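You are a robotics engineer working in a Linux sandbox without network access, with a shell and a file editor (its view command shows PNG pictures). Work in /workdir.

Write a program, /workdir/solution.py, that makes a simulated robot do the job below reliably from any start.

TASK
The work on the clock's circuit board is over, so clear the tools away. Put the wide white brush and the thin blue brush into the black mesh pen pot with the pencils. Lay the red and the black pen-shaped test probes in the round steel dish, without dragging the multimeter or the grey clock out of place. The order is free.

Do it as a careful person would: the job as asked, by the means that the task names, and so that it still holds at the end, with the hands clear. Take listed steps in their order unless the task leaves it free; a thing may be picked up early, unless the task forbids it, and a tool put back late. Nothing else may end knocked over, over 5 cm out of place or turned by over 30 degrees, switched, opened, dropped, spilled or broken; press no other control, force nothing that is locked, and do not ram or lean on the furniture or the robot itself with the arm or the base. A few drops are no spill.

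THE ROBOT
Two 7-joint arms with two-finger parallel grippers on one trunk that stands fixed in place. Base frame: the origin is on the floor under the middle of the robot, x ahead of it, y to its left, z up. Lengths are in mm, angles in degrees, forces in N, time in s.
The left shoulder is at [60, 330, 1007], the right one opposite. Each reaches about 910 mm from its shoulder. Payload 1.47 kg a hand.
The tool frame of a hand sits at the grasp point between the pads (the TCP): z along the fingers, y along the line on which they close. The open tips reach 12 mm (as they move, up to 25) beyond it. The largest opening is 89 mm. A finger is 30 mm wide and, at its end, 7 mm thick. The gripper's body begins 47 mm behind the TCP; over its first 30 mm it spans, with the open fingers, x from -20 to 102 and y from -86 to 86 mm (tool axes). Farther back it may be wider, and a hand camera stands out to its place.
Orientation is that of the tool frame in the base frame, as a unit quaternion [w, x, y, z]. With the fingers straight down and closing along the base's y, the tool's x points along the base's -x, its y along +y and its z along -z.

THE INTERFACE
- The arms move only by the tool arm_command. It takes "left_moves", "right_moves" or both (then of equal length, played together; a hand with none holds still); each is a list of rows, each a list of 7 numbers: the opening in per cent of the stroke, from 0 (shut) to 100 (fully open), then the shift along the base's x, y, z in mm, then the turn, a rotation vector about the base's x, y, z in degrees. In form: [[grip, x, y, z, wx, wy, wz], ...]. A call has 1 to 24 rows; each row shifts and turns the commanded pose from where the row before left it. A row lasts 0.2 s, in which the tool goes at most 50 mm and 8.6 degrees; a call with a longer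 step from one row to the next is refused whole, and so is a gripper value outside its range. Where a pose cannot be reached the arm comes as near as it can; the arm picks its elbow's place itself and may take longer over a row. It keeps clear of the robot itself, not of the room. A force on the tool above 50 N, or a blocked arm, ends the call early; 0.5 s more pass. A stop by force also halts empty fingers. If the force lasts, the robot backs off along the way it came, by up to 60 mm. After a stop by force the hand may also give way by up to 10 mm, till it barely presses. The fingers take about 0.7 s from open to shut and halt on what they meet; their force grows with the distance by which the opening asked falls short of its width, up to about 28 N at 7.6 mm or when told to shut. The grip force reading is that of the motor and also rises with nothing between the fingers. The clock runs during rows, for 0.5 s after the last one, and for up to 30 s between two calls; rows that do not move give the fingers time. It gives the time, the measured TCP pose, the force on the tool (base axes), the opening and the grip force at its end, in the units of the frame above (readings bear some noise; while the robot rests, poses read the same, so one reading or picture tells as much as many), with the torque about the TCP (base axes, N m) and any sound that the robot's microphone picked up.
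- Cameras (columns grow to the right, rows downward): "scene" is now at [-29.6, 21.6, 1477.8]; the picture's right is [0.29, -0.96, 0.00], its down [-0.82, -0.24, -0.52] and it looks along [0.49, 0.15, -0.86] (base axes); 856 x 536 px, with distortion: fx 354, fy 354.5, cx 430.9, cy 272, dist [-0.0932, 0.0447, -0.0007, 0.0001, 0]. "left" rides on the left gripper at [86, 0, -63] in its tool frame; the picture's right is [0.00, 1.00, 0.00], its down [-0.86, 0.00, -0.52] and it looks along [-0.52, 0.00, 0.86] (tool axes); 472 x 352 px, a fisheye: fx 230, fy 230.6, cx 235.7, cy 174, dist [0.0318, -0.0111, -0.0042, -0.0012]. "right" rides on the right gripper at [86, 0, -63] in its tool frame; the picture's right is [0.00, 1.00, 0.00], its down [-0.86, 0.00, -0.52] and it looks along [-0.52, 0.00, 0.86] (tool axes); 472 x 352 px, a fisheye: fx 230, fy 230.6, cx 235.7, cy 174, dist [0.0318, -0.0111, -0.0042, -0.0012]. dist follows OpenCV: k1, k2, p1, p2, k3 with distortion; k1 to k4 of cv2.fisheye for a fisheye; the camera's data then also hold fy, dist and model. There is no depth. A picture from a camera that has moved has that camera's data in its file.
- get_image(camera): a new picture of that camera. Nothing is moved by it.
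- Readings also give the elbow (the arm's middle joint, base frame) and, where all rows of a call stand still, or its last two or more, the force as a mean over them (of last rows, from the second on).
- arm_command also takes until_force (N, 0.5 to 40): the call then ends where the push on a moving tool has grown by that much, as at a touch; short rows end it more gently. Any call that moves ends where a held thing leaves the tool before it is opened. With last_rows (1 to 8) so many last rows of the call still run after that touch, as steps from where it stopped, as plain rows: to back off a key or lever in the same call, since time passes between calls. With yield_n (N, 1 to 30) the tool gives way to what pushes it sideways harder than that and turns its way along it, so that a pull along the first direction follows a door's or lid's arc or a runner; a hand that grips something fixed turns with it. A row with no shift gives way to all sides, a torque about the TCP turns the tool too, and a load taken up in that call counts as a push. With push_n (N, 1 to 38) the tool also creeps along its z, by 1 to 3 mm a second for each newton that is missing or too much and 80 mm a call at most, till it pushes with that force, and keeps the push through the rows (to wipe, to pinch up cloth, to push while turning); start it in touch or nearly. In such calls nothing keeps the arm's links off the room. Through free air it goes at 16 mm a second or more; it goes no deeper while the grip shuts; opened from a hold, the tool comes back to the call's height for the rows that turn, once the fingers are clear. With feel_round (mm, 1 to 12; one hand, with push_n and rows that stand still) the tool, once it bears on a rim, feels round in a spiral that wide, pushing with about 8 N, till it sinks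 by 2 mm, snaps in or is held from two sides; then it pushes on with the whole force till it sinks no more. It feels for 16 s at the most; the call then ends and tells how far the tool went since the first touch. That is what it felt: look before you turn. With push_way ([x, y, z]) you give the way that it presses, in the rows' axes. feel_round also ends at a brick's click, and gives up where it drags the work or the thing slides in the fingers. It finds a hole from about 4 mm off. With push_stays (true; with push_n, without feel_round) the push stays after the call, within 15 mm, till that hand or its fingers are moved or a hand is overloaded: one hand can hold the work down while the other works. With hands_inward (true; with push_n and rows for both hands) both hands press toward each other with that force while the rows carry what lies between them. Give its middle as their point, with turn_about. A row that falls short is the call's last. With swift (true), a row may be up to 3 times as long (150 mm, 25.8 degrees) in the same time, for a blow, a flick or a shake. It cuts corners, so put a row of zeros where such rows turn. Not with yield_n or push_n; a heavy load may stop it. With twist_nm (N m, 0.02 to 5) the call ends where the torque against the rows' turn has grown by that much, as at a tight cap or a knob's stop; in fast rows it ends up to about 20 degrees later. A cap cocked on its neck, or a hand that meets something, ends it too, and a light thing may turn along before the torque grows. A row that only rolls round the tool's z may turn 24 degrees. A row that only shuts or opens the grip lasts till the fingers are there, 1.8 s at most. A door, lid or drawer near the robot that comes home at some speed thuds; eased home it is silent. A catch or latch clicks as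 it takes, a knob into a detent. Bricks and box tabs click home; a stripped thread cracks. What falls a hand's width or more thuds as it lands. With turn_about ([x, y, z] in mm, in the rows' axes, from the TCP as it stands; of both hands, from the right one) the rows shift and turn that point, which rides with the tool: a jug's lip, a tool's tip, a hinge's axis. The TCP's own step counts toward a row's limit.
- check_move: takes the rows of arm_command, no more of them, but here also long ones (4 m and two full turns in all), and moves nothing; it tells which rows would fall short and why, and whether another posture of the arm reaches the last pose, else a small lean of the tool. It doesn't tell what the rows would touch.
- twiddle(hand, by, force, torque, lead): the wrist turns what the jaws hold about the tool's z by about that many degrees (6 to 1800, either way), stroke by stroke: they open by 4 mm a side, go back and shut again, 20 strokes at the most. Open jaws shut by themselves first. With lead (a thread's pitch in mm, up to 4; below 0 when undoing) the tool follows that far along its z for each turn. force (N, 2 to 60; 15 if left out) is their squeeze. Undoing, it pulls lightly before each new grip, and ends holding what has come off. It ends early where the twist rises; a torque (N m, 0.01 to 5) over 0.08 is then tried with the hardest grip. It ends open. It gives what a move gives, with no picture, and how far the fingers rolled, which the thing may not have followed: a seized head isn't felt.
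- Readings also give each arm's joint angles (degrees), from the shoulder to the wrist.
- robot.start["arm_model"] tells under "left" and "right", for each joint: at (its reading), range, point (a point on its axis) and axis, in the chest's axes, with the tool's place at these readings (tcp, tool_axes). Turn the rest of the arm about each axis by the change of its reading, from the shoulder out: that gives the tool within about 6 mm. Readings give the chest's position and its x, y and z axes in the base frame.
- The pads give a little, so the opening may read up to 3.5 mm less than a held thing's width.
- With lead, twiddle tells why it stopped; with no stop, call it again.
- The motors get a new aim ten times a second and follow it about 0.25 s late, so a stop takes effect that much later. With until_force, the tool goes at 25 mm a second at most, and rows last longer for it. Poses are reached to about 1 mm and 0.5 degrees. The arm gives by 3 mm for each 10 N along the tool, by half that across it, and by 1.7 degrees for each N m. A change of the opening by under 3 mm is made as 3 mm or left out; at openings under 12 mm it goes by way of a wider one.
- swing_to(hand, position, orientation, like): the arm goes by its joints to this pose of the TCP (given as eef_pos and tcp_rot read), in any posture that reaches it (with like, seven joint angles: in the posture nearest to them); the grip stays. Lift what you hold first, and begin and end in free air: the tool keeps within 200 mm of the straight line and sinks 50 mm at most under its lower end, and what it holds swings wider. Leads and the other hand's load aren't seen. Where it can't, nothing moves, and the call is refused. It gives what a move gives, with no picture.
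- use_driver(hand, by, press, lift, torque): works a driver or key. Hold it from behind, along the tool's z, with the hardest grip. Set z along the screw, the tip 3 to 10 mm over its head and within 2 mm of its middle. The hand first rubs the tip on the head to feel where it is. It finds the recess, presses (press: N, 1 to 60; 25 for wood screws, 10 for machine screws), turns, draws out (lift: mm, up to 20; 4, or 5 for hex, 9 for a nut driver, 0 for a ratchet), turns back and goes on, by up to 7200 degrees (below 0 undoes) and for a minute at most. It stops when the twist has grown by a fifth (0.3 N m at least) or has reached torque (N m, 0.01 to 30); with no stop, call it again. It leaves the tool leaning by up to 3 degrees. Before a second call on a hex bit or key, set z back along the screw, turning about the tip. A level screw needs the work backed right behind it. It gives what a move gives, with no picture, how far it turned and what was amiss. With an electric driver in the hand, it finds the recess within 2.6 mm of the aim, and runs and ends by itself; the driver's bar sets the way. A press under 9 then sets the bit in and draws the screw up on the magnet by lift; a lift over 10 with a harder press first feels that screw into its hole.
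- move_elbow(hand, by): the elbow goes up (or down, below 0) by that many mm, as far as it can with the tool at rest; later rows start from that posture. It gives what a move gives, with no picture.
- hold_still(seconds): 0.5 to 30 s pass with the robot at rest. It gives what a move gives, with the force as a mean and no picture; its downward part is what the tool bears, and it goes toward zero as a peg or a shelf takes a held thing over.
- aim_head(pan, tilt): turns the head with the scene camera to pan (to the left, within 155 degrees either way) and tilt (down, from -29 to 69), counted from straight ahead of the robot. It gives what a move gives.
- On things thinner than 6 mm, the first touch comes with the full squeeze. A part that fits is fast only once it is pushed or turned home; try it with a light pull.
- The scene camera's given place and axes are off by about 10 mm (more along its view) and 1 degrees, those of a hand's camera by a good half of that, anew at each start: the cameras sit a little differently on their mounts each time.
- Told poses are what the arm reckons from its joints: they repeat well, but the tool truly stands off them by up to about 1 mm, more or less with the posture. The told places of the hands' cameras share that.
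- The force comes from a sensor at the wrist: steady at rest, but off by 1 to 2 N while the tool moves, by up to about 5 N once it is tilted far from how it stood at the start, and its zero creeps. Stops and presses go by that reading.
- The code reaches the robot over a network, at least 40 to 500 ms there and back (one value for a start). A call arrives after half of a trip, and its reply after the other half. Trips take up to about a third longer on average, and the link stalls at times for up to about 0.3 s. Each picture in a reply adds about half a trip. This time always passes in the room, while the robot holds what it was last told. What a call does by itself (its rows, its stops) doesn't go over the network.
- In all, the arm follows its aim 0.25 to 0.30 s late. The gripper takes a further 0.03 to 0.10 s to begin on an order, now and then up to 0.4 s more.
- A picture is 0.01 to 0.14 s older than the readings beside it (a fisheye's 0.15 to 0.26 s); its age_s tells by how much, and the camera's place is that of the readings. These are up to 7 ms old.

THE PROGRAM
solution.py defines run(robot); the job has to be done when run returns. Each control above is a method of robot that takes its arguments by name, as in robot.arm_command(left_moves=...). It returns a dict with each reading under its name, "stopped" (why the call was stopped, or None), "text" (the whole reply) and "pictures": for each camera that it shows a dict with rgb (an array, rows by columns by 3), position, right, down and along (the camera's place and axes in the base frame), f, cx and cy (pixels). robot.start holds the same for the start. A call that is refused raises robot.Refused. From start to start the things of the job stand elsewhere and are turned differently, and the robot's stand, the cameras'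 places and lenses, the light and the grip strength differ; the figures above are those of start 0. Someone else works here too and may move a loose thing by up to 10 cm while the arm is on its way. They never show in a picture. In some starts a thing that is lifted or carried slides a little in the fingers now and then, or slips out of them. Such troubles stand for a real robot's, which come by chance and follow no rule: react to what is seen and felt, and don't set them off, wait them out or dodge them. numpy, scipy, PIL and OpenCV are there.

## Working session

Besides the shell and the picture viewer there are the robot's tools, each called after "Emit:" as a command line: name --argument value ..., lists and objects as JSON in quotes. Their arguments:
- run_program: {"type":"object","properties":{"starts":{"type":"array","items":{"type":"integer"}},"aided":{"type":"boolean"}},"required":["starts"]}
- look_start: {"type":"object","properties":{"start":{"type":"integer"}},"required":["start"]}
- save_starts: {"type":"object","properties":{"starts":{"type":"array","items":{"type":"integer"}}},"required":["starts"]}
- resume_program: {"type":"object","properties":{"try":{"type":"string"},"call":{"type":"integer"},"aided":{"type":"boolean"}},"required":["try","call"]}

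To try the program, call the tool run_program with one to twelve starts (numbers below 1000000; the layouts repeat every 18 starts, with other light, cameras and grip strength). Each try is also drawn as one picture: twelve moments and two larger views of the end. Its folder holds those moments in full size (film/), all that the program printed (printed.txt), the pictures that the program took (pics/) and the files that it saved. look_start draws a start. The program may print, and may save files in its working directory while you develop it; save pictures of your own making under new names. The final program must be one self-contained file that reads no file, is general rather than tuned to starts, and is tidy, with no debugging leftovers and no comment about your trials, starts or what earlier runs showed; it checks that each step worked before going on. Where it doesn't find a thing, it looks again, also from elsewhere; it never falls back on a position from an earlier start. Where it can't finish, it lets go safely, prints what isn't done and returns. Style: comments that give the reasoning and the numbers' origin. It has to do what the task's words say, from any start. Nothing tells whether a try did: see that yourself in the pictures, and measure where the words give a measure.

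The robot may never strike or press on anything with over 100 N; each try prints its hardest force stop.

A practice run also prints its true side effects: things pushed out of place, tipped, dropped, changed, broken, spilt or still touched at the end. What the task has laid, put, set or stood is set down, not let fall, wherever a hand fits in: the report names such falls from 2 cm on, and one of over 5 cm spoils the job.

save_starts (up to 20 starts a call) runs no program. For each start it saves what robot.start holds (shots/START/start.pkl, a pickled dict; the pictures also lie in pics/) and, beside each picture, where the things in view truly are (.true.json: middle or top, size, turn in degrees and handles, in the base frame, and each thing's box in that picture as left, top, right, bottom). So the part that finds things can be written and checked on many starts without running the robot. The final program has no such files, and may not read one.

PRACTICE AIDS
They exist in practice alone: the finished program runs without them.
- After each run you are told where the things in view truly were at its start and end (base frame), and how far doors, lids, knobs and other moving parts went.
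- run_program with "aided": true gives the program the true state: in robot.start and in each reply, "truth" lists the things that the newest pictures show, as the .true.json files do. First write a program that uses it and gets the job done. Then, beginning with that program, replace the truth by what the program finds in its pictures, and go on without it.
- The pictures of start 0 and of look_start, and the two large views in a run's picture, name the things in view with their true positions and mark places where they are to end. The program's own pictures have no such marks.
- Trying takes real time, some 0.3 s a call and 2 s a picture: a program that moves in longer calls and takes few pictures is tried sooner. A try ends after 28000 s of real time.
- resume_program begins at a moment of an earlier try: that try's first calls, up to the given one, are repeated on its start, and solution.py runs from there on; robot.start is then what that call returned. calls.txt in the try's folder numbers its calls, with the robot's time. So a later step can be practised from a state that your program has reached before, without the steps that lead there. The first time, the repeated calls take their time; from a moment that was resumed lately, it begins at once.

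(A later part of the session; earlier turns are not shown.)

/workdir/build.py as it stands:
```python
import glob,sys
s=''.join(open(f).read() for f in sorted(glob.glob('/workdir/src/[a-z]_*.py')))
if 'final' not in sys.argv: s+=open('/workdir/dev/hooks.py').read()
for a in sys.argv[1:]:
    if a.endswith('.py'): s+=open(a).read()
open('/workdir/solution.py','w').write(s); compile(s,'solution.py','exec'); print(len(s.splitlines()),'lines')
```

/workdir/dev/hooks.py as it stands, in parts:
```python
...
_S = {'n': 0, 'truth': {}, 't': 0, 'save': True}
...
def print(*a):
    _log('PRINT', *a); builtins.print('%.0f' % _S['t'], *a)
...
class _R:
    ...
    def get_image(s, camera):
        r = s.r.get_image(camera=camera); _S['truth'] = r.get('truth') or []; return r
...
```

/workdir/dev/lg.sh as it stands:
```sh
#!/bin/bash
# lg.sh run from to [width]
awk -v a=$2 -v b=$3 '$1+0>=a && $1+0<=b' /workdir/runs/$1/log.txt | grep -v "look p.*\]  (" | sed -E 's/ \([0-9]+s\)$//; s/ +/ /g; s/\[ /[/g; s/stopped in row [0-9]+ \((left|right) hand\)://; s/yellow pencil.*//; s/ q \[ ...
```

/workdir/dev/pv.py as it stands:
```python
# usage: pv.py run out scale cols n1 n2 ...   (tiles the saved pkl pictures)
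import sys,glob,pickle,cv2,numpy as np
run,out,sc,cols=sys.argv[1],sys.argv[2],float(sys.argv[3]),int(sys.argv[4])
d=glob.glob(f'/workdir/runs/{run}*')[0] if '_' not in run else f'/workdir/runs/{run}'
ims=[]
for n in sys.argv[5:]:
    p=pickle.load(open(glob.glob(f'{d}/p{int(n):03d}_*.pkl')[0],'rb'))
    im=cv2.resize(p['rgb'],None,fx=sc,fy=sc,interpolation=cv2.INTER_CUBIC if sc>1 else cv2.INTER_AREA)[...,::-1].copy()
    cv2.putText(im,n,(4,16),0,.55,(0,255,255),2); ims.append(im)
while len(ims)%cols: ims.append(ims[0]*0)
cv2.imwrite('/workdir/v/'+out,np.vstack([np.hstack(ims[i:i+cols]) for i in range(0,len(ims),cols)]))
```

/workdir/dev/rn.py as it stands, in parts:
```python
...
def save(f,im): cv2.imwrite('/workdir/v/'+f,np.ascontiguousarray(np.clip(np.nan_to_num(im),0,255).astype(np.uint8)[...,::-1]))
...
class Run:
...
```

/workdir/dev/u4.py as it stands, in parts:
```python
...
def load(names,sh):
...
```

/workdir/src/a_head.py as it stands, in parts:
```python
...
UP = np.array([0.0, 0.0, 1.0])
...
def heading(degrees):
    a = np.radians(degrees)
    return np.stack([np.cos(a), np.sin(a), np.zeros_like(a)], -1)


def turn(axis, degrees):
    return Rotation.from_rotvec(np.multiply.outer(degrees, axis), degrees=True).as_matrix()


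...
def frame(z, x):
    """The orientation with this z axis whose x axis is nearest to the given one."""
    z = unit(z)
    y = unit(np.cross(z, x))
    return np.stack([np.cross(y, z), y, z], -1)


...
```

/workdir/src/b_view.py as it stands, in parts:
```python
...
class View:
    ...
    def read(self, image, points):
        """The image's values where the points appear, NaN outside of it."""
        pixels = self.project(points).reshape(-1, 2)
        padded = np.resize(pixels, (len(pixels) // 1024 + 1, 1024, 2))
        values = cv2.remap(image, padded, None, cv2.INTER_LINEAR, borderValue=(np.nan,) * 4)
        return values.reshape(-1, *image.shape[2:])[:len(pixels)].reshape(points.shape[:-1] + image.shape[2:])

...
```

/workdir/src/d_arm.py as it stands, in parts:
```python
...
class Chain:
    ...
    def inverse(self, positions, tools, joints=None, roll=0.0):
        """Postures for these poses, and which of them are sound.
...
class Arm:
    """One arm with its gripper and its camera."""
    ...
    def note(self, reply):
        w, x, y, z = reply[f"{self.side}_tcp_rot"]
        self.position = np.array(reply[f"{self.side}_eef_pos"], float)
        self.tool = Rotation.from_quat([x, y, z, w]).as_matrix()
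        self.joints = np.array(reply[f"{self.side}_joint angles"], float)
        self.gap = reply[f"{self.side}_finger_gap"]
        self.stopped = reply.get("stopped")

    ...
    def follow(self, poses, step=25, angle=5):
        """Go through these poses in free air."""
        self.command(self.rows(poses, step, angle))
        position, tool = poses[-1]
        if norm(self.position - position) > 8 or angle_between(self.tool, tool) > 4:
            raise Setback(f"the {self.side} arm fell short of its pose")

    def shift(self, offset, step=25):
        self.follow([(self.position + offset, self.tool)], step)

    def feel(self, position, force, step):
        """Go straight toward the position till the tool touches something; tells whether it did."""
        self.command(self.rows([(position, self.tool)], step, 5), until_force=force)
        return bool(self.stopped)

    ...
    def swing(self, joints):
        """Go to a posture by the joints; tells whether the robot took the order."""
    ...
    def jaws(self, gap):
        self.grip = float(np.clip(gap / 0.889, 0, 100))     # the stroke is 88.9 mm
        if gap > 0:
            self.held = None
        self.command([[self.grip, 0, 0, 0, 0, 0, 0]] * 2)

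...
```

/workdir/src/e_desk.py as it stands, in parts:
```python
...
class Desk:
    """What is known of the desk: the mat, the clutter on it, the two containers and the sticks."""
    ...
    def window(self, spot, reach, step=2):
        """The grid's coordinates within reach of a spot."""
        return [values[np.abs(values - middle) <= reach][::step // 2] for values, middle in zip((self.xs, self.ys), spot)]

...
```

```bash
cd /workdir && cat > dev/w1.py <<'EOF'
import re,glob,pickle,numpy as np,sys
np.set_printoptions(suppress=True,precision=1)
for r in sys.argv[1:]:
    L=open(f'runs/{r}/log.txt').read().splitlines(); print('==',r)
    for i,l in enumerate(L):
        if ' jaws right' in l and (' feel ' in L[i-1] or ' follow ' in L[i-1]):
            j=i-1
            while ' feel ' not in L[j] and j>i-5: j-=1
            if ' feel ' not in L[j]: continue
            P=lambda s: np.array(re.search(r'right \[([^\]]*)\]',s).group(1).split(),float)
            gap=lambda s: float(re.search(r'gap ([\d.]+)',s).group(1))
            if not(15<gap(L[j])<25 and P(L[j])[2]<800): continue
            n=int(re.findall(r'look p(\d+)','\n'.join(L[:i]))[-1])
            p=pickle.load(open(glob.glob(f'runs/{r}/p{n:03d}_*')[0],'rb'))
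            t=[t for t in p['truth'] if 'fine' in t['name']]
            if not t: print('none'); continue
            t=t[0]; a=np.radians(t['yaw']); c=np.array(t['centre']); d=P(L[i-1])-c
            print(l[:5],c,t['yaw'],t.get('tilt'),'s %.1f lat %.1f'%(d[0]*np.cos(a)+d[1]*np.sin(a),-d[0]*np.sin(a)+d[1]*np.cos(a)),'z',P(L[j])[2],P(L[i-1])[2],'moved',P(l)-P(L[i-1]),'gap',gap(l),'STOP'*('stop' in l))
print(t)
EOF
python dev/w1.py 008_start0 009_start1 009_start3 009_start4 009_start5 009_start6 010_start7 010_start8 010_start9 010_start10
```

```text
== 008_start0
  302 [ 641. -207.  756.] 88.0 30 s 43.3 lat -1.8 z 778.9 778.8 moved [0.  0.  0.3] gap 5.3 
== 009_start1
  276 [589. -87. 756.] 0.0 30 s 45.1 lat 0.3 z 778.1 778.2 moved [0. 0. 0.] gap 6.1 
== 009_start3
  550 [ 552. -109.  756.] -90.0 1 s 60.2 lat -0.2 z 780.1 780.1 moved [0.  0.  1.1] gap 5.3 
== 009_start4
  281 [639. -35. 756.] 0.0 0 s 52.8 lat -0.9 z 778.6 778.6 moved [-0.2  0.5  0.8] gap 5.1 
== 009_start5
  302 [ 624. -205.  756.] -8.0 30 s 46.7 lat -0.8 z 779.0 779.1 moved [-0.2  0.1  1.2] gap 5.1 
== 009_start6
  297 [631. -25. 756.] -6.0 30 s 55.8 lat 0.6 z 778.5 778.5 moved [ 0.4 -0.4  4.3] gap 0.0 STOP
  342 [631. -21. 756.] -6.0 30 s 45.6 lat 0.5 z 778.3 778.3 moved [ 0.2 -1.3  3.2] gap 6.0 STOP
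  408 [625. -58. 756.] 30.0 30 s 50.1 lat 0.5 z 778.3 778.3 moved [ 0.2 -0.2  1.4] gap 4.8 
  476 [627. -58. 756.] 30.0 30 s 50.2 lat -0.6 z 778.4 778.4 moved [0.  0.1 0.1] gap 6.0 
== 010_start7
  425 [ 621. -137.  756.] -77.0 30 s 50.4 lat 0.1 z 778.1 779.2 moved [1.  0.3 3. ] gap 0.0 
  471 [ 619. -137.  756.] -77.0 30 s 45.6 lat 1.6 z 778.1 779.2 moved [0.1 0.  0.4] gap 4.8 
== 010_start8
  635 [ 467. -143.  756.] 89.0 30 s 59.5 lat -1.5 z 778.7 780.0 moved [-0.1  0.1  0.7] gap 5.6 STOP
  693 [ 541. -102.  756.] 59.0 30 s 39.5 lat -1.7 z 778.7 779.6 moved [1.2 0.6 3.3] gap 0.0 
  742 [ 543. -103.  756.] 58.0 30 s 53.3 lat -0.7 z 778.6 779.7 moved [1.6 0.3 3.2] gap 0.0 
  792 [ 548. -105.  756.] 58.0 90 s 36.8 lat -0.7 z 778.8 779.7 moved [1.1 0.7 3.9] gap 0.0 
  843 [ 549. -106.  756.] 58.0 90 s 48.0 lat -2.1 z 779.7 781.1 moved [1.1 0.3 2.6] gap 0.0 
  891 [ 544. -103.  756.] 59.0 30 s 59.4 lat -1.3 z 778.7 780.1 moved [0.4 0.5 0.8] gap 5.2 
  942 [ 546. -102.  756.] 65.0 154 s 55.0 lat -2.6 z 779.4 780.5 moved [0.1 0.  0.3] gap 4.9 
== 010_start9
  316 [ 630. -171.  756.] -103.0 0 s -19.0 lat 1.0 z 780.3 781.4 moved [0.2 1.1 0. ] gap 4.9 
  373 [ 653. -138.  756.] -60.0 30 s 55.3 lat -0.6 z 778.5 779.6 moved [1.7 0.5 3.1] gap 0.0 
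  420 [ 652. -139.  756.] -60.0 30 s 47.6 lat -0.1 z 778.6 779.8 moved [0. 0. 0.] gap 5.1 
== 010_start10
  950 [490. -42. 756.] -91.0 30 s 63.1 lat -4.9 z 781.1 781.9 moved [0.2 0.1 0.4] gap 0.0 
  996 [490. -42. 756.] -89.0 30 s -16.7 lat 1.2 z 778.1 779.2 moved [0.9 0.7 3. ] gap 0.0 
 1046 [492. -42. 756.] -78.0 30 s -6.5 lat 0.5 z 778.4 779.5 moved [0.9 1.  2.8] gap 0.0 
 1097 [498. -41. 756.] -78.0 30 s -1.0 lat 0.3 z 780.0 781.4 moved [0.3 0.  3.2] gap 0.0 STOP
 1147 [501. -41. 756.] -93.0 150 s -26.5 lat 0.0 z 778.4 779.3 moved [0.9 1.1 2.3] gap 0.0 
 1198 [495. -41. 756.] -93.0 30 s -20.1 lat 1.4 z 779.5 780.3 moved [1.  0.3 2.3] gap 0.0 
 1248 [493. -41. 756.] -95.0 30 s -27.1 lat -1.0 z 779.1 779.8 moved [0.9 0.1 2.1] gap 6.1 STOP
 1298 [496. -41. 756.] -93.0 30 s -35.5 lat 1.0 z 778.3 779.1 moved [0.5 0.6 2.5] gap 0.0 
 1348 [499. -42. 756.] -93.0 30 s -11.5 lat 1.3 z 781.3 782.1 moved [0.3 0.5 2.4] gap 0.0 
{'name': 'fine brush', 'centre': [499.0, -42.0, 756.0], 'size': [168.0, 9.0, 6.0], 'yaw': -93.0, 'tilt': 30, 'foot_top_z': [751.0, 761.0]}
```

```bash
cd /workdir && cat > dev/e5.py <<'EOF'

def run(robot):
    robot = _R(robot)
    arm = Arm(robot, 'right')
    def cmd(rows, **k):
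        r = robot.arm_command(right_moves=rows, **k); Arm.note(arm, r); return r
    def truth():
        robot.hold_still(seconds=0.5)
        robot.get_image(camera='right')
        t = [t for t in _S['truth'] if 'fine' in t['name']]
        return t[0] if t else None
    def out(*a):
        with open('exp.txt', 'a') as f: builtins.print(*a, file=f)
    tool = turn(UP, -100.) @ np.diag([-1.0, 1, -1])
    arm.swing(arm.chain.inverse(np.array([[560, -120, 1000.]]), tool[None])[0][0])
    t = truth()
    G = 19 / .889
    variants = [('p0', 0, 'shut'), ('p1.5', 1.5, 'shut'), ('p3', 3, 'shut'), ('p0 slow', 0, 'slow'), ('p1.5 slow', 1.5, 'slow'), ('p1.5 to3', 1.5, 'to3'), ('push5', 0, 'push')]
    for rep, s in enumerate((54, 54, -10, 46)):
        for name, press, how in variants:
            c = np.array(t['centre']); ax = heading(t['yaw']); sg = 1 if ax @ heading(70.) > 0 else -1
            tool = frame(-UP, sg * ax); p = c + s * ax; p[2] = 790
            arm.grip = G
            arm.follow([(np.r_[p[:2], max(arm.position[2], 810)], tool), (p, tool)])
            arm.feel(p - UP * 20, 2, 2); z0 = arm.position[2]; p0 = arm.position.copy()
            if press: cmd([[G, 0, 0, -press, 0, 0, 0]])
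            z1, f1 = arm.position[2], arm.reply['right_contact_force'][2]
            Z = [0, 0, 0, 0, 0, 0]
            if how == 'shut': r = cmd([[0] + Z] * 2)
            elif how == 'to3': r = cmd([[3.5] + Z] * 3)
            elif how == 'push': r = cmd([[G] + Z] * 4 + [[0] + Z] * 3, push_n=5)
            else: r = cmd([[g / .889] + Z for g in (15.5, 12, 8.5, 8.5, 4, 4, 0, 0)])
            z2, f2, g2, st = arm.position[2], arm.reply['right_contact_force'][2], arm.gap, r['stopped']
            g = 3.5 if how == 'to3' else 0
            cmd([[g, 0, 0, 8, 0, 0, 0]] * 4)
            t2 = truth(); z3 = arm.position[2]; g3 = arm.gap
            cz = t2['centre'][2] if t2 else np.nan
            out(f"{name:10s} s {s} tilt {t['tilt']} touch {z0:.1f} pre {z1-z0:+.1f} F {f1} -> {z2-z0:+.1f} F {f2} gap {g2} {'STOP' if st else ''} | lifted gap {g3} ff {arm.reply['right_finger_force']} depth {z3-cz:.1f} {t2 and t2['tilt']} {t2 and t2['foot_top_z']}")
            arm.grip = g
            if g3 > 4: arm.feel(np.r_[arm.position[:2], z0 - 2], 1.5, 3)
            arm.jaws(19); arm.shift(UP * 35)
            t = truth() or t
EOF
python build.py dev/e5.py
```

```text
1638 lines
```

Emit:
run_program --starts '[7,1]' --aided true

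```text
start 7: the program ran to its end; ended at 526 s after 327 calls; force stops 1, the hardest at 50 N; side effects: none; picture: runs/011_start7/film.png
truly, at the start (base frame, mm): flat brush middle [579.0, 107.0, 774.0], turned 171.0 degrees; pen pot middle [456.0, -245.0, 802.0], turned 48.0 degrees; fine brush middle [621.0, -137.0, 756.0], turned -77.0 degrees; test probe middle [557.0, 271.0, 759.0], turned -88.0 degrees; steel parts dish middle [530.0, 460.0, 774.0], turned -90.0 degrees; test probe middle [606.0, 350.0, 759.0], turned -89.0 degrees; multimeter middle [471.0, 302.0, 766.0], turned -18.0 degrees; alarm clock middle [605.0, 196.0, 772.0], turned -95.0 degrees; test lead plug middle [463.0, 250.0, 787.0], turned -18.0 degrees; test lead plug middle [467.0, 263.0, 787.0], turned -18.0 degrees; range dial middle [470.0, 298.0, 783.0], turned to 135.0 degrees (shut 0.0, open 270.0); short pencil middle [461.0, -233.0, 823.0], turned 48.0 degrees; short pencil middle [451.0, -257.0, 823.0], turned 48.0 degrees; computer mouse middle [547.0, 11.0, 773.0], turned -91.0 degrees; menu mouse button middle [585.0, -6.0, 775.0], slid to -0.0 (shut 0.0, open 1.0); ribbon cable middle [567.0, 196.0, 777.0], its own corners [[564.0, 204.0, 762.0], [564.0, 187.0, 762.0], [577.0, 188.0, 788.0], [578.0, 205.0, 788.0]], 53% lying open
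truly, at the end (base frame, mm): flat brush middle [579.0, 107.0, 774.0], turned 171.0 degrees; pen pot middle [456.0, -245.0, 802.0], turned 48.0 degrees; fine brush middle [635.0, -134.0, 756.0], turned -75.0 degrees; test probe middle [557.0, 271.0, 759.0], turned -88.0 degrees; steel parts dish middle [530.0, 460.0, 774.0], turned -90.0 degrees; test probe middle [606.0, 350.0, 759.0], turned -89.0 degrees; multimeter middle [471.0, 302.0, 766.0], turned -18.0 degrees; alarm clock middle [605.0, 196.0, 772.0], turned -95.0 degrees; keypad enter key middle [668.0, -13.0, 782.0], slid to -0.0 (shut 0.0, open 4.0); keypad plus key middle [706.0, -14.0, 782.0], slid to -0.0 (shut 0.0, open 4.0); menu mouse button middle [585.0, -6.0, 775.0], slid to -0.0 (shut 0.0, open 1.0); keypad period key middle [659.0, 6.0, 782.0], slid to -0.0 (shut 0.0, open 4.0); keypad minus key middle [734.0, -15.0, 782.0], slid to -0.0 (shut 0.0, open 4.0); keypad three key middle [678.0, 6.0, 782.0], slid to -0.0 (shut 0.0, open 4.0); keypad six key middle [697.0, 5.0, 782.0], slid to -0.0 (shut 0.0, open 4.0); short pencil middle [461.0, -233.0, 822.0], turned 48.0 degrees
truly, parts that move: range dial turns from 0 (shut) to 270 (open) degrees: 135 at the start, 135 to 135 on the way, 135 at the end; menu mouse button slides from 0 (shut) to 1 (open) mm: -0 at the start, -0 to -0 on the way, -0 at the end; keypad enter key slides from 0 (shut) to 4 (open) mm: -0 at the start, -0 to -0 on the way, -0 at the end; main mouse button slides from 0 (shut) to 1 (open) mm: -0 at the start, -0 to -0 on the way, -0 at the end; keypad period key slides from 0 (shut) to 4 (open) mm: -0 at the start, -0 to -0 on the way, -0 at the end; keypad three key slides from 0 (shut) to 4 (open) mm: -0 at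 the start, -0 to -0 on the way, -0 at the end; scroll wheel turns from 0 (shut) to 360 (open) degrees: -0 at the start, -0 to -0 on the way, -0 at the end; keypad plus key slides from 0 (shut) to 4 (open) mm: -0 at the start, -0 to -0 on the way, -0 at the end

start 1: the program ran to its end; ended at 438 s after 328 calls; force stops 0; side effects: none; picture: runs/011_start1/film.png
truly, at the start (base frame, mm): flat brush middle [629.0, 106.0, 774.0], turned 171.0 degrees; pen pot middle [550.0, -164.0, 802.0], turned 103.0 degrees; fine brush middle [589.0, -87.0, 756.0], turned 0.0 degrees; test probe middle [607.0, 271.0, 759.0], turned -88.0 degrees; steel parts dish middle [580.0, 460.0, 774.0], turned -90.0 degrees; test probe middle [656.0, 350.0, 759.0], turned -90.0 degrees; multimeter middle [500.0, 233.0, 766.0], turned -16.0 degrees; alarm clock middle [655.0, 196.0, 772.0], turned -95.0 degrees; short pencil middle [543.0, -153.0, 823.0], turned 103.0 degrees; short pencil middle [557.0, -175.0, 823.0], turned 103.0 degrees; computer mouse middle [597.0, 11.0, 773.0], turned -91.0 degrees; menu mouse button middle [635.0, -6.0, 775.0], slid to -0.0 (shut 0.0, open 1.0); main mouse button middle [636.0, 26.0, 775.0], slid to -0.0 (shut 0.0, open 1.0); test lead plug middle [494.0, 181.0, 787.0], turned -16.0 degrees; range dial middle [499.0, 229.0, 783.0], turned to 135.0 degrees (shut 0.0, open 270.0); test lead plug middle [498.0, 194.0, 787.0], turned -16.0 degrees
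truly, at the end (base frame, mm): flat brush middle [629.0, 106.0, 774.0], turned 171.0 degrees; pen pot middle [537.0, -170.0, 802.0], turned 108.0 degrees; fine brush middle [578.0, -76.0, 756.0], turned 3.0 degrees; test probe middle [607.0, 271.0, 759.0], turned -88.0 degrees; steel parts dish middle [580.0, 460.0, 774.0], turned -90.0 degrees; test probe middle [656.0, 350.0, 759.0], turned -90.0 degrees; multimeter middle [500.0, 233.0, 766.0], turned -16.0 degrees; alarm clock middle [655.0, 196.0, 772.0], turned -95.0 degrees; menu mouse button middle [635.0, -6.0, 775.0], slid to -0.0 (shut 0.0, open 1.0); scroll wheel middle [631.0, 10.0, 777.0], turned to -0.0 degrees (shut 0.0, open 360.0); computer mouse middle [597.0, 11.0, 773.0], turned -91.0 degrees; main mouse button middle [636.0, 26.0, 775.0], slid to -0.0 (shut 0.0, open 1.0); keypad enter key middle [718.0, -13.0, 782.0], slid to -0.0 (shut 0.0, open 4.0); forward thumb button middle [616.0, 40.0, 774.0], slid to -0.0 (shut 0.0, open 1.0); keypad period key middle [709.0, 6.0, 782.0], slid to -0.0 (shut 0.0, open 4.0); short pencil middle [533.0, -159.0, 821.0], turned 117.0 degrees
truly, parts that move: menu mouse button slides from 0 (shut) to 1 (open) mm: -0 at the start, -0 to -0 on the way, -0 at the end; main mouse button slides from 0 (shut) to 1 (open) mm: -0 at the start, -0 to -0 on the way, -0 at the end; range dial turns from 0 (shut) to 270 (open) degrees: 135 at the start, 135 to 135 on the way, 135 at the end; keypad enter key slides from 0 (shut) to 4 (open) mm: -0 at the start, -0 to -0 on the way, -0 at the end; keypad period key slides from 0 (shut) to 4 (open) mm: -0 at the start, -0 to -0 on the way, -0 at the end; keypad three key slides from 0 (shut) to 4 (open) mm: -0 at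 the start, -0 to -0 on the way, -0 at the end; scroll wheel turns from 0 (shut) to 360 (open) degrees: -0 at the start, -0 to -0 on the way, -0 at the end; back thumb button slides from 0 (shut) to 1 (open) mm: -0 at the start, -0 to -0 on the way, -0 at the end
```

```bash
cd /workdir && sort -s -k1,2 runs/011_start7/exp.txt | cut -c1-150; echo; sort -s -k1,2 runs/011_start1/exp.txt | cut -c1-150
```

```text
p0         s 54 tilt 30 touch 778.3 pre +0.0 F 0.4 -> +3.4 F 2.4 gap 6.4 STOP | lifted gap 5.3 ff 26.6 depth 23.3 1 [785.0, 791.0]
p0         s 54 tilt 150 touch 778.3 pre +0.0 F 0.8 -> +0.0 F 0.1 gap 5.9  | lifted gap 5.9 ff 26.6 depth 22.0 153 [783.0, 793.0]
p0         s -10 tilt 150 touch 778.0 pre +0.0 F 0.8 -> +0.0 F 0.4 gap 5.3  | lifted gap 5.3 ff 26.8 depth 20.8 176 [785.0, 793.0]
p0         s 46 tilt 150 touch 778.0 pre +0.0 F 0.7 -> +0.1 F 0.3 gap 5.9  | lifted gap 5.9 ff 27.1 depth 21.9 155 [783.0, 792.0]
p0 slow    s 54 tilt 30 touch 778.1 pre +0.0 F 0.5 -> -0.1 F 0.0 gap 5.9  | lifted gap 5.9 ff 27.2 depth 22.6 28 [783.0, 793.0]
p0 slow    s 54 tilt 150 touch 778.0 pre +0.0 F 0.8 -> +0.0 F 0.3 gap 5.9  | lifted gap 5.9 ff 27.3 depth 21.9 150 [783.0, 793.0]
p0 slow    s -10 tilt 150 touch 777.9 pre +0.0 F 1.1 -> -0.1 F 0.6 gap 5.9  | lifted gap 5.9 ff 26.7 depth 22.6 156 [783.0, 792.0]
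p0 slow    s 46 tilt 150 touch 778.1 pre +0.0 F 0.7 -> +0.1 F 0.3 gap 5.9  | lifted gap 5.9 ff 27.1 depth 22.2 151 [783.0, 793.0]
p1.5       s 54 tilt 30 touch 778.4 pre +0.0 F 2.1 -> -1.0 F 2.9 gap 5.9  | lifted gap 5.9 ff 26.5 depth 22.3 29 [781.0, 791.0]
p1.5       s 54 tilt 150 touch 778.1 pre +0.0 F 2.4 -> -0.4 F 4.2 gap 5.9  | lifted gap 5.9 ff 27.7 depth 21.4 150 [781.0, 792.0]
p1.5       s -10 tilt 150 touch 778.1 pre +0.0 F 2.6 -> -0.3 F 2.7 gap 5.9  | lifted gap 5.9 ff 27.0 depth 23.0 157 [782.0, 791.0]
p1.5       s 46 tilt 150 touch 778.1 pre +0.0 F 2.4 -> -0.4 F 4.0 gap 5.9  | lifted gap 5.9 ff 27.7 depth 22.0 150 [782.0, 792.0]
p1.5 slow  s 54 tilt 150 touch 778.1 pre -0.1 F 2.3 -> -0.4 F 2.9 gap 5.9  | lifted gap 5.9 ff 27.2 depth 21.2 150 [781.0, 792.0]
p1.5 slow  s 54 tilt 150 touch 778.2 pre +0.0 F 2.4 -> -0.4 F 3.1 gap 5.9  | lifted gap 5.9 ff 20.2 depth 22.5 151 [781.0, 791.0]
p1.5 slow  s -10 tilt 150 touch 778.0 pre +0.0 F 2.5 -> -0.4 F 3.2 gap 5.9  | lifted gap 5.9 ff 26.9 depth 21.5 154 [782.0, 792.0]
p1.5 slow  s 46 tilt 150 touch 778.0 pre +0.0 F 2.4 -> -0.4 F 3.2 gap 5.9  | lifted gap 5.9 ff 23.1 depth 22.4 153 [782.0, 791.0]
p1.5 to3   s 54 tilt 150 touch 778.0 pre +0.0 F 2.5 -> -0.4 F 2.7 gap 5.9  | lifted gap 5.9 ff 26.8 depth 21.3 151 [782.0, 792.0]
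p1.5 to3   s 54 tilt 150 touch 778.1 pre +0.0 F 2.5 -> -0.4 F 2.8 gap 5.9  | lifted gap 5.9 ff 26.7 depth 22.2 149 [782.0, 792.0]
p1.5 to3   s -10 tilt 150 touch 778.0 pre +0.0 F 2.4 -> -0.3 F 2.9 gap 5.9  | lifted gap 5.9 ff 27.3 depth 22.5 152 [781.0, 791.0]
p1.5 to3   s 46 tilt 150 touch 778.1 pre +0.0 F 2.6 -> -0.4 F 3.2 gap 5.9  | lifted gap 5.9 ff 26.9 depth 22.6 150 [781.0, 791.0]
p3         s 54 tilt 30 touch 778.3 pre -0.2 F 4.5 -> -0.6 F 4.5 gap 5.9  | lifted gap 5.9 ff 26.5 depth 22.5 28 [780.0, 790.0]
p3         s 54 tilt 150 touch 778.1 pre -0.3 F 4.7 -> -0.7 F 4.5 gap 5.9  | lifted gap 5.9 ff 27.1 depth 22.6 151 [780.0, 790.0]
p3         s -10 tilt 150 touch 778.1 pre +0.0 F 5.1 -> -0.6 F 4.6 gap 5.9  | lifted gap 5.9 ff 26.6 depth 22.3 154 [780.0, 790.0]
p3         s 46 tilt 150 touch 777.9 pre +0.0 F 4.5 -> -0.4 F 4.6 gap 5.9  | lifted gap 5.9 ff 26.9 depth 22.5 150 [780.0, 790.0]
push5      s 54 tilt 150 touch 778.1 pre +0.0 F 0.6 -> -0.3 F 4.7 gap 5.9  | lifted gap 5.9 ff 27.3 depth 21.6 150 [779.0, 790.0]
push5      s 54 tilt 150 touch 777.7 pre +0.0 F 1.1 -> -0.4 F 3.7 gap 5.9  | lifted gap 5.9 ff 27.1 depth 22.4 152 [780.0, 790.0]
push5      s -10 tilt 150 touch 778.3 pre +0.0 F 0.8 -> -0.4 F 3.4 gap 5.9  | lifted gap 5.9 ff 27.7 depth 23.1 150 [780.0, 791.0]
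push5      s 46 tilt 150 touch 778.1 pre +0.0 F 0.8 -> -0.4 F 5.1 gap 5.9  | lifted gap 5.9 ff 26.7 depth 21.2 150 [781.0, 791.0]

p0         s 54 tilt 30 touch 778.3 pre +0.0 F 0.7 -> +0.0 F 0.4 gap 6.1  | lifted gap 6.1 ff 26.4 depth 53.9 92 [750.0, 762.0]
p0         s 54 tilt 90 touch 778.2 pre +0.0 F 0.5 -> +0.0 F 0.1 gap 6.1  | lifted gap 6.1 ff 25.6 depth 22.8 91 [782.0, 794.0]
p0         s -10 tilt 90 touch 778.0 pre +0.0 F 0.3 -> +0.1 F 0.0 gap 6.1  | lifted gap 6.1 ff 26.2 depth 22.1 90 [782.0, 794.0]
p0         s 46 tilt 90 touch 778.4 pre +0.0 F 0.4 -> -0.2 F -0.1 gap 6.1  | lifted gap 6.1 ff 25.8 depth 22.4 90 [782.0, 794.0]
p0 slow    s 54 tilt 90 touch 778.2 pre +0.0 F 0.6 -> +0.0 F 0.2 gap 6.1  | lifted gap 6.1 ff 25.4 depth 22.0 96 [782.0, 794.0]
p0 slow    s 54 tilt 90 touch 778.1 pre +0.0 F 0.7 -> -0.1 F -0.1 gap 6.1  | lifted gap 6.1 ff 26.0 depth 21.8 90 [782.0, 794.0]
p0 slow    s -10 tilt 90 touch 778.1 pre +0.0 F 0.3 -> -0.1 F -0.2 gap 6.1  | lifted gap 6.1 ff 26.2 depth 22.6 90 [782.0, 794.0]
p0 slow    s 46 tilt 90 touch 778.2 pre +0.0 F 0.2 -> +0.1 F -0.2 gap 6.1  | lifted gap 6.1 ff 25.4 depth 22.7 91 [782.0, 794.0]
p1.5       s 54 tilt 90 touch 778.1 pre +0.0 F 2.0 -> -0.3 F 3.8 gap 6.1  | lifted gap 6.1 ff 26.3 depth 21.6 91 [781.0, 792.0]
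p1.5       s 54 tilt 90 touch 778.2 pre +0.0 F 2.3 -> -0.5 F 2.6 gap 6.1  | lifted gap 6.1 ff 25.7 depth 21.3 90 [781.0, 793.0]
p1.5       s -10 tilt 90 touch 778.1 pre +0.0 F 2.2 -> -0.2 F 2.3 gap 6.1  | lifted gap 6.1 ff 25.9 depth 21.7 90 [781.0, 793.0]
p1.5       s 46 tilt 90 touch 778.0 pre +0.0 F 2.1 -> +0.0 F 3.1 gap 6.1  | lifted gap 6.1 ff 26.2 depth 21.3 89 [781.0, 792.0]
p1.5 slow  s 54 tilt 90 touch 778.2 pre +0.0 F 2.4 -> -0.3 F 2.7 gap 6.1  | lifted gap 6.1 ff 20.9 depth 22.0 91 [781.0, 793.0]
p1.5 slow  s 54 tilt 90 touch 778.1 pre +0.0 F 2.2 -> -0.3 F 2.6 gap 6.1  | lifted gap 6.1 ff 22.6 depth 22.2 90 [781.0, 793.0]
p1.5 slow  s -10 tilt 90 touch 778.2 pre -0.1 F 2.1 -> -0.4 F 2.8 gap 6.1  | lifted gap 6.1 ff 20.8 depth 21.2 90 [781.0, 793.0]
p1.5 slow  s 46 tilt 90 touch 778.3 pre +0.0 F 2.2 -> -0.5 F 2.7 gap 6.1  | lifted gap 6.1 ff 26.0 depth 21.8 90 [781.0, 792.0]
p1.5 to3   s 54 tilt 90 touch 778.1 pre +0.0 F 2.0 -> -0.4 F 2.9 gap 6.1  | lifted gap 6.1 ff 25.5 depth 21.5 90 [781.0, 792.0]
p1.5 to3   s 54 tilt 90 touch 778.2 pre +0.0 F 2.0 -> -0.4 F 2.3 gap 6.1  | lifted gap 6.1 ff 25.8 depth 21.2 93 [781.0, 793.0]
p1.5 to3   s -10 tilt 90 touch 778.2 pre +0.0 F 2.3 -> -0.3 F 2.5 gap 6.1  | lifted gap 6.1 ff 25.5 depth 21.9 90 [781.0, 793.0]
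p1.5 to3   s 46 tilt 90 touch 778.2 pre +0.0 F 2.1 -> -0.2 F 2.6 gap 6.1  | lifted gap 6.1 ff 25.7 depth 22.3 90 [781.0, 792.0]
p3         s 54 tilt 90 touch 778.2 pre +0.0 F 4.7 -> -0.4 F 6.2 gap 6.1  | lifted gap 6.1 ff 25.5 depth 22.0 91 [780.0, 791.0]
p3         s 54 tilt 90 touch 778.0 pre +0.0 F 4.7 -> -0.2 F 3.3 gap 6.1  | lifted gap 6.1 ff 26.1 depth 21.8 90 [780.0, 791.0]
p3         s -10 tilt 90 touch 778.1 pre +0.0 F 5.2 -> -0.3 F 3.7 gap 6.1  | lifted gap 6.1 ff 26.2 depth 21.9 91 [779.0, 791.0]
p3         s 46 tilt 90 touch 778.1 pre +0.0 F 4.5 -> -0.3 F 4.6 gap 6.1  | lifted gap 6.1 ff 25.7 depth 22.0 90 [780.0, 791.0]
push5      s 54 tilt 90 touch 778.2 pre +0.0 F 0.6 -> -0.5 F 6.8 gap 6.1  | lifted gap 6.1 ff 25.4 depth 21.7 90 [779.0, 790.0]
push5      s 54 tilt 90 touch 778.3 pre +0.0 F 0.4 -> -0.5 F 4.6 gap 6.1  | lifted gap 6.1 ff 25.7 depth 21.6 89 [778.0, 790.0]
push5      s -10 tilt 90 touch 778.1 pre +0.0 F 0.2 -> -0.3 F 4.7 gap 6.1  | lifted gap 6.1 ff 25.9 depth 21.5 91 [780.0, 792.0]
push5      s 46 tilt 90 touch 778.4 pre +0.0 F 0.3 -> -0.7 F 3.3 gap 6.1  | lifted gap 6.1 ff 26.2 depth 21.6 88 [779.0, 790.0]
```

```bash
cd /workdir && dev/lg.sh 010_start10 150 345 190 && python dev/pv.py 010_start10 a.png 1.4 2 18 19 20 21 22 23 2>&1 | tail -1
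```

```text
 150 look p017 left cam [662. 535. 915.7] test p[607, 321, 759]y-88t3 test p[589, 499, 832]y30t3 multim[527, 371, 769]y90t2
 150 find_home dish True [580.2 509.9 752.3] sc 0.81 n1 
 150 seen black probe [574.8 492.7 830.8] [87 50 0] sc 0.14 apart 16.4
 150 seen black probe [587.4 499.4 830.8] [86 50 0] sc 0.08 apart 0.8
 150 see_in_hand [5.1 0. 21.8] [100. 0. 0.] world black probe [587.8 498.7 830.8] [86 50 0] sc 0.00
 152 follow left [582.4 495.1 853.7] gap 9.3 F [-0.4, 0.3, 0.0] 
 156 feel to [582.8 495.2 807.5] left [583.1 494.9 808. ] gap 9.3 F [-0.2, 0.4, 0.2] 
 158 feel to [582.8 495.2 778.5] left [583. 495.6 800.3] gap 9.3 F [0.2, 1.0, 0.4]  the force on the 
 158 lower True cost 4 z [0. 0. -100.] x [87. 50. 0.] off [0.2 0.4 6.8] black probe [587.4 498.3 778.5] [86 50 0] sc 0.00
 160 jaws left [582.8 495.4 799.9] gap 21.5 F [-0.2, 0.3, 0.1] 
 168 look p018 left cam [643.9 400.5 1026.5] test p[590, 499, 774]y30t14
 179 find_home dish True [579.5 509.4 752.3] sc 0.64 n3 
 179 find_stick black probe [602.2 506.6 771.6] [87 43 -25] sc 0.43 home True
 199 find_home dish True [579. 507.9 752.3] sc 0.65 n3 
 199 find_stick red probe [607.3 322.7 757.8] [4 -100 0] sc 0.86 home False
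 199 choose_grip left dish grip 148 s -6 [607.1 328.7 777.3] z [0. 0. -100.] x [4. -100. 0.]
 210 jaws left [586.6 358.3 963.5] gap 21.2 F [-0.3, 0.4, 0.2] 
 214 seen red probe [606.6 323.5 757.8] [3 -100 0] sc 0.90 apart 1.3
 216 follow left [606.4 329.4 862.7] gap 21.2 F [-0.2, 0.2, 0.0] 
 220 feel to [606.4 329.5 797.3] left [606.6 329. 803.7] gap 21.2 F [0.0, -0.1, 1.0]  the force on t
 220 pick_up SETBACK something is in the way to the red probe
 220 PRINT Setback: something is in the way to the red probe.
 227 look p025 left cam [658.9 409.7 1026.7] multim[526, 371, 769]y90t2
 238 find_home dish True [580.1 509.6 752.3] sc 0.63 n3 
 238 find_stick black probe [574.5 493.9 783.1] [-84 -40 36] sc 0.41 home True
 258 find_home dish True [578.8 507.9 752.3] sc 0.65 n3 
 258 find_stick red probe [607.2 323.2 757.8] [3 -100 0] sc 0.85 home False
 258 choose_grip left dish grip 148 s -13 [606.7 336.1 778.3] z [-0. 7. -100.] x [3. -100. -7.]
 269 jaws left [585.9 360.1 963.1] gap 21.5 F [-0.4, 0.2, 0.2] 
 274 seen red probe [606.3 323.7 757.8] [3 -100 0] sc 0.90 apart 1.4
 275 follow left [605.6 336.3 863.3] gap 21.5 F [-0.7, 0.2, 0.3] 
 279 feel to [606. 336.6 798.3] left [605.7 336.5 799. ] gap 21.2 F [0.2, -0.1, 0.8] 
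 280 look p032 left cam [601.8 246. 855.2] multim[525, 372, 769]y89t0
 280 seen red probe [606.4 322.8 757.8] [3 -100 0] sc 0.78 apart 0.9
 282 follow left [605.9 335.9 798.6] gap 21.5 F [-0.7, 0.3, 0.2] 
 284 feel to [605.9 335.7 784.3] left [606.2 335.6 795.9] gap 21.5 F [-0.4, 0.2, 0.2]  the force on th
 284 pick_up SETBACK something is in the way to the red probe
 284 PRINT Setback: something is in the way to the red probe.
 292 look p033 left cam [629.2 398.1 1027.4] multim[524, 372, 769]y88t2
 303 find_home dish True [579.4 509.2 752.3] sc 0.61 n3 
 303 find_stick black probe [615.3 513.6 769.6] [88 47 -9] sc 0.42 home True
 322 find_home dish True [579.4 508.2 752.3] sc 0.64 n3 
 322 find_stick red probe [607.3 322.6 757.8] [4 -100 0] sc 0.84 home False
 322 choose_grip left dish grip 146 s 2 [607.4 320.6 777.3] z [0. 0. -100.] x [4. -100. 0.]
 332 jaws left [575.3 376.1 957.7] gap 22.0 F [-0.7, 0.3, 0.4] 
 337 seen red probe [606.5 323.1 757.8] [2 -100 0] sc 0.90 apart 1.6
 338 follow left [607. 321.3 862.2] gap 22.0 F [-0.7, 0.4, 0.2] 
 342 feel to [606.5 321.1 797.3] left [606.7 321.1 802.6] gap 22.0 F [-1.1, -0.3, 1.0]  the force on 
 342 pick_up SETBACK something is in the way to the red probe
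 342 PRINT Setback: something is in the way to the red probe.
```

```bash
cd /workdir && python dev/pv.py 010_start10 a.png 1.5 2 21 22 23 24 32 31
```

```text
(no output)
```

View /workdir/v/a.png

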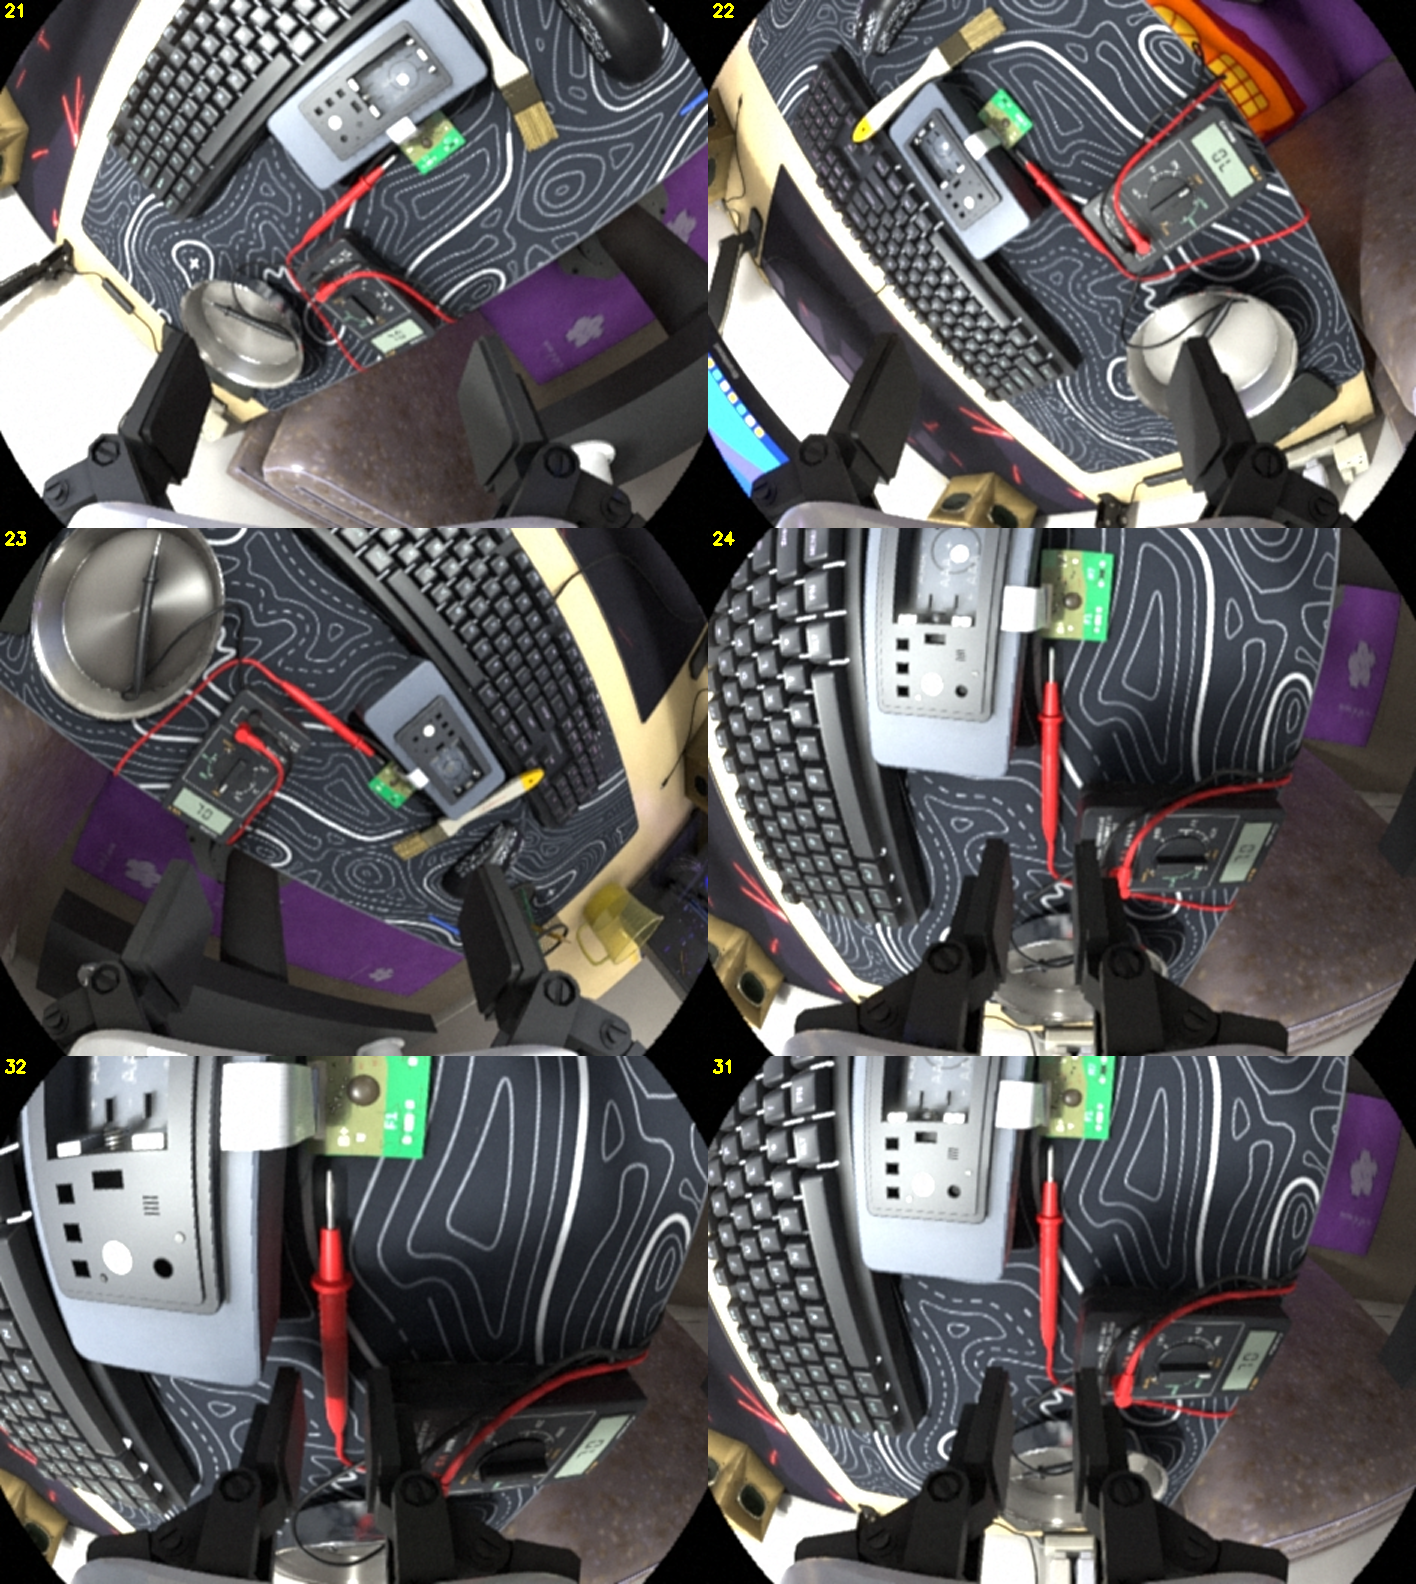

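```bash
cd /workdir && cat > dev/w2.py <<'EOF'
exec(open('/workdir/dev/rn.py').read())
run,sf,pi=sys.argv[1],sys.argv[2],int(sys.argv[3])
R=Run(run); S=pickle.load(open(R.d+'/'+sf,'rb')); d=Desk(R.floor); d.__dict__.update(S['desk'])
c,a=S['sticks'][sys.argv[4]]
xs,ys=d.window(c,120); H=d.heights[np.ix_(np.isin(d.xs,xs),np.isin(d.ys,ys))]
k=4; im=cv2.resize(cv2.applyColorMap(np.uint8(H/44*255),cv2.COLORMAP_VIRIDIS)[...,::-1],None,fx=2*k,fy=2*k,interpolation=cv2.INTER_NEAREST)
P=lambda p:(int((p[1]-ys[0]+1)*k),int((p[0]-xs[0]+1)*k))
for t in R.p(pi)['truth']:
    if any(w in t['name'] for w in('probe','multim','clock','plug','board')):
        print(t)
        u,v=heading(t['yaw']),heading(t['yaw']+90); cc=np.array(t['centre'])
        cv2.polylines(im,[np.array([P(cc+i*u*t['size'][0]/2+j*v*t['size'][1]/2) for i,j in((1,1),(1,-1),(-1,-1),(-1,1))])],True,(255,0,0),1)
save('a.png',im)
EOF
ls runs/010_start10 | grep '^s' | head -5; python dev/w2.py 010_start10 s0199.pkl 22 "red probe"
```

```text
s0114.pkl
s0143.pkl
s0198.pkl
s0219.pkl
s0258.pklTraceback (most recent call last):
  File "/workdir/dev/w2.py", line 3, in <module>
    R=Run(run); S=pickle.load(open(R.d+'/'+sf,'rb')); d=Desk(R.floor); d.__dict__.update(S['desk'])
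                              ~~~~^^^^^^^^^^^^^^^^^
FileNotFoundError: [Errno 2] No such file or directory: '/workdir/runs/010_start10/s0199.pkl'
```

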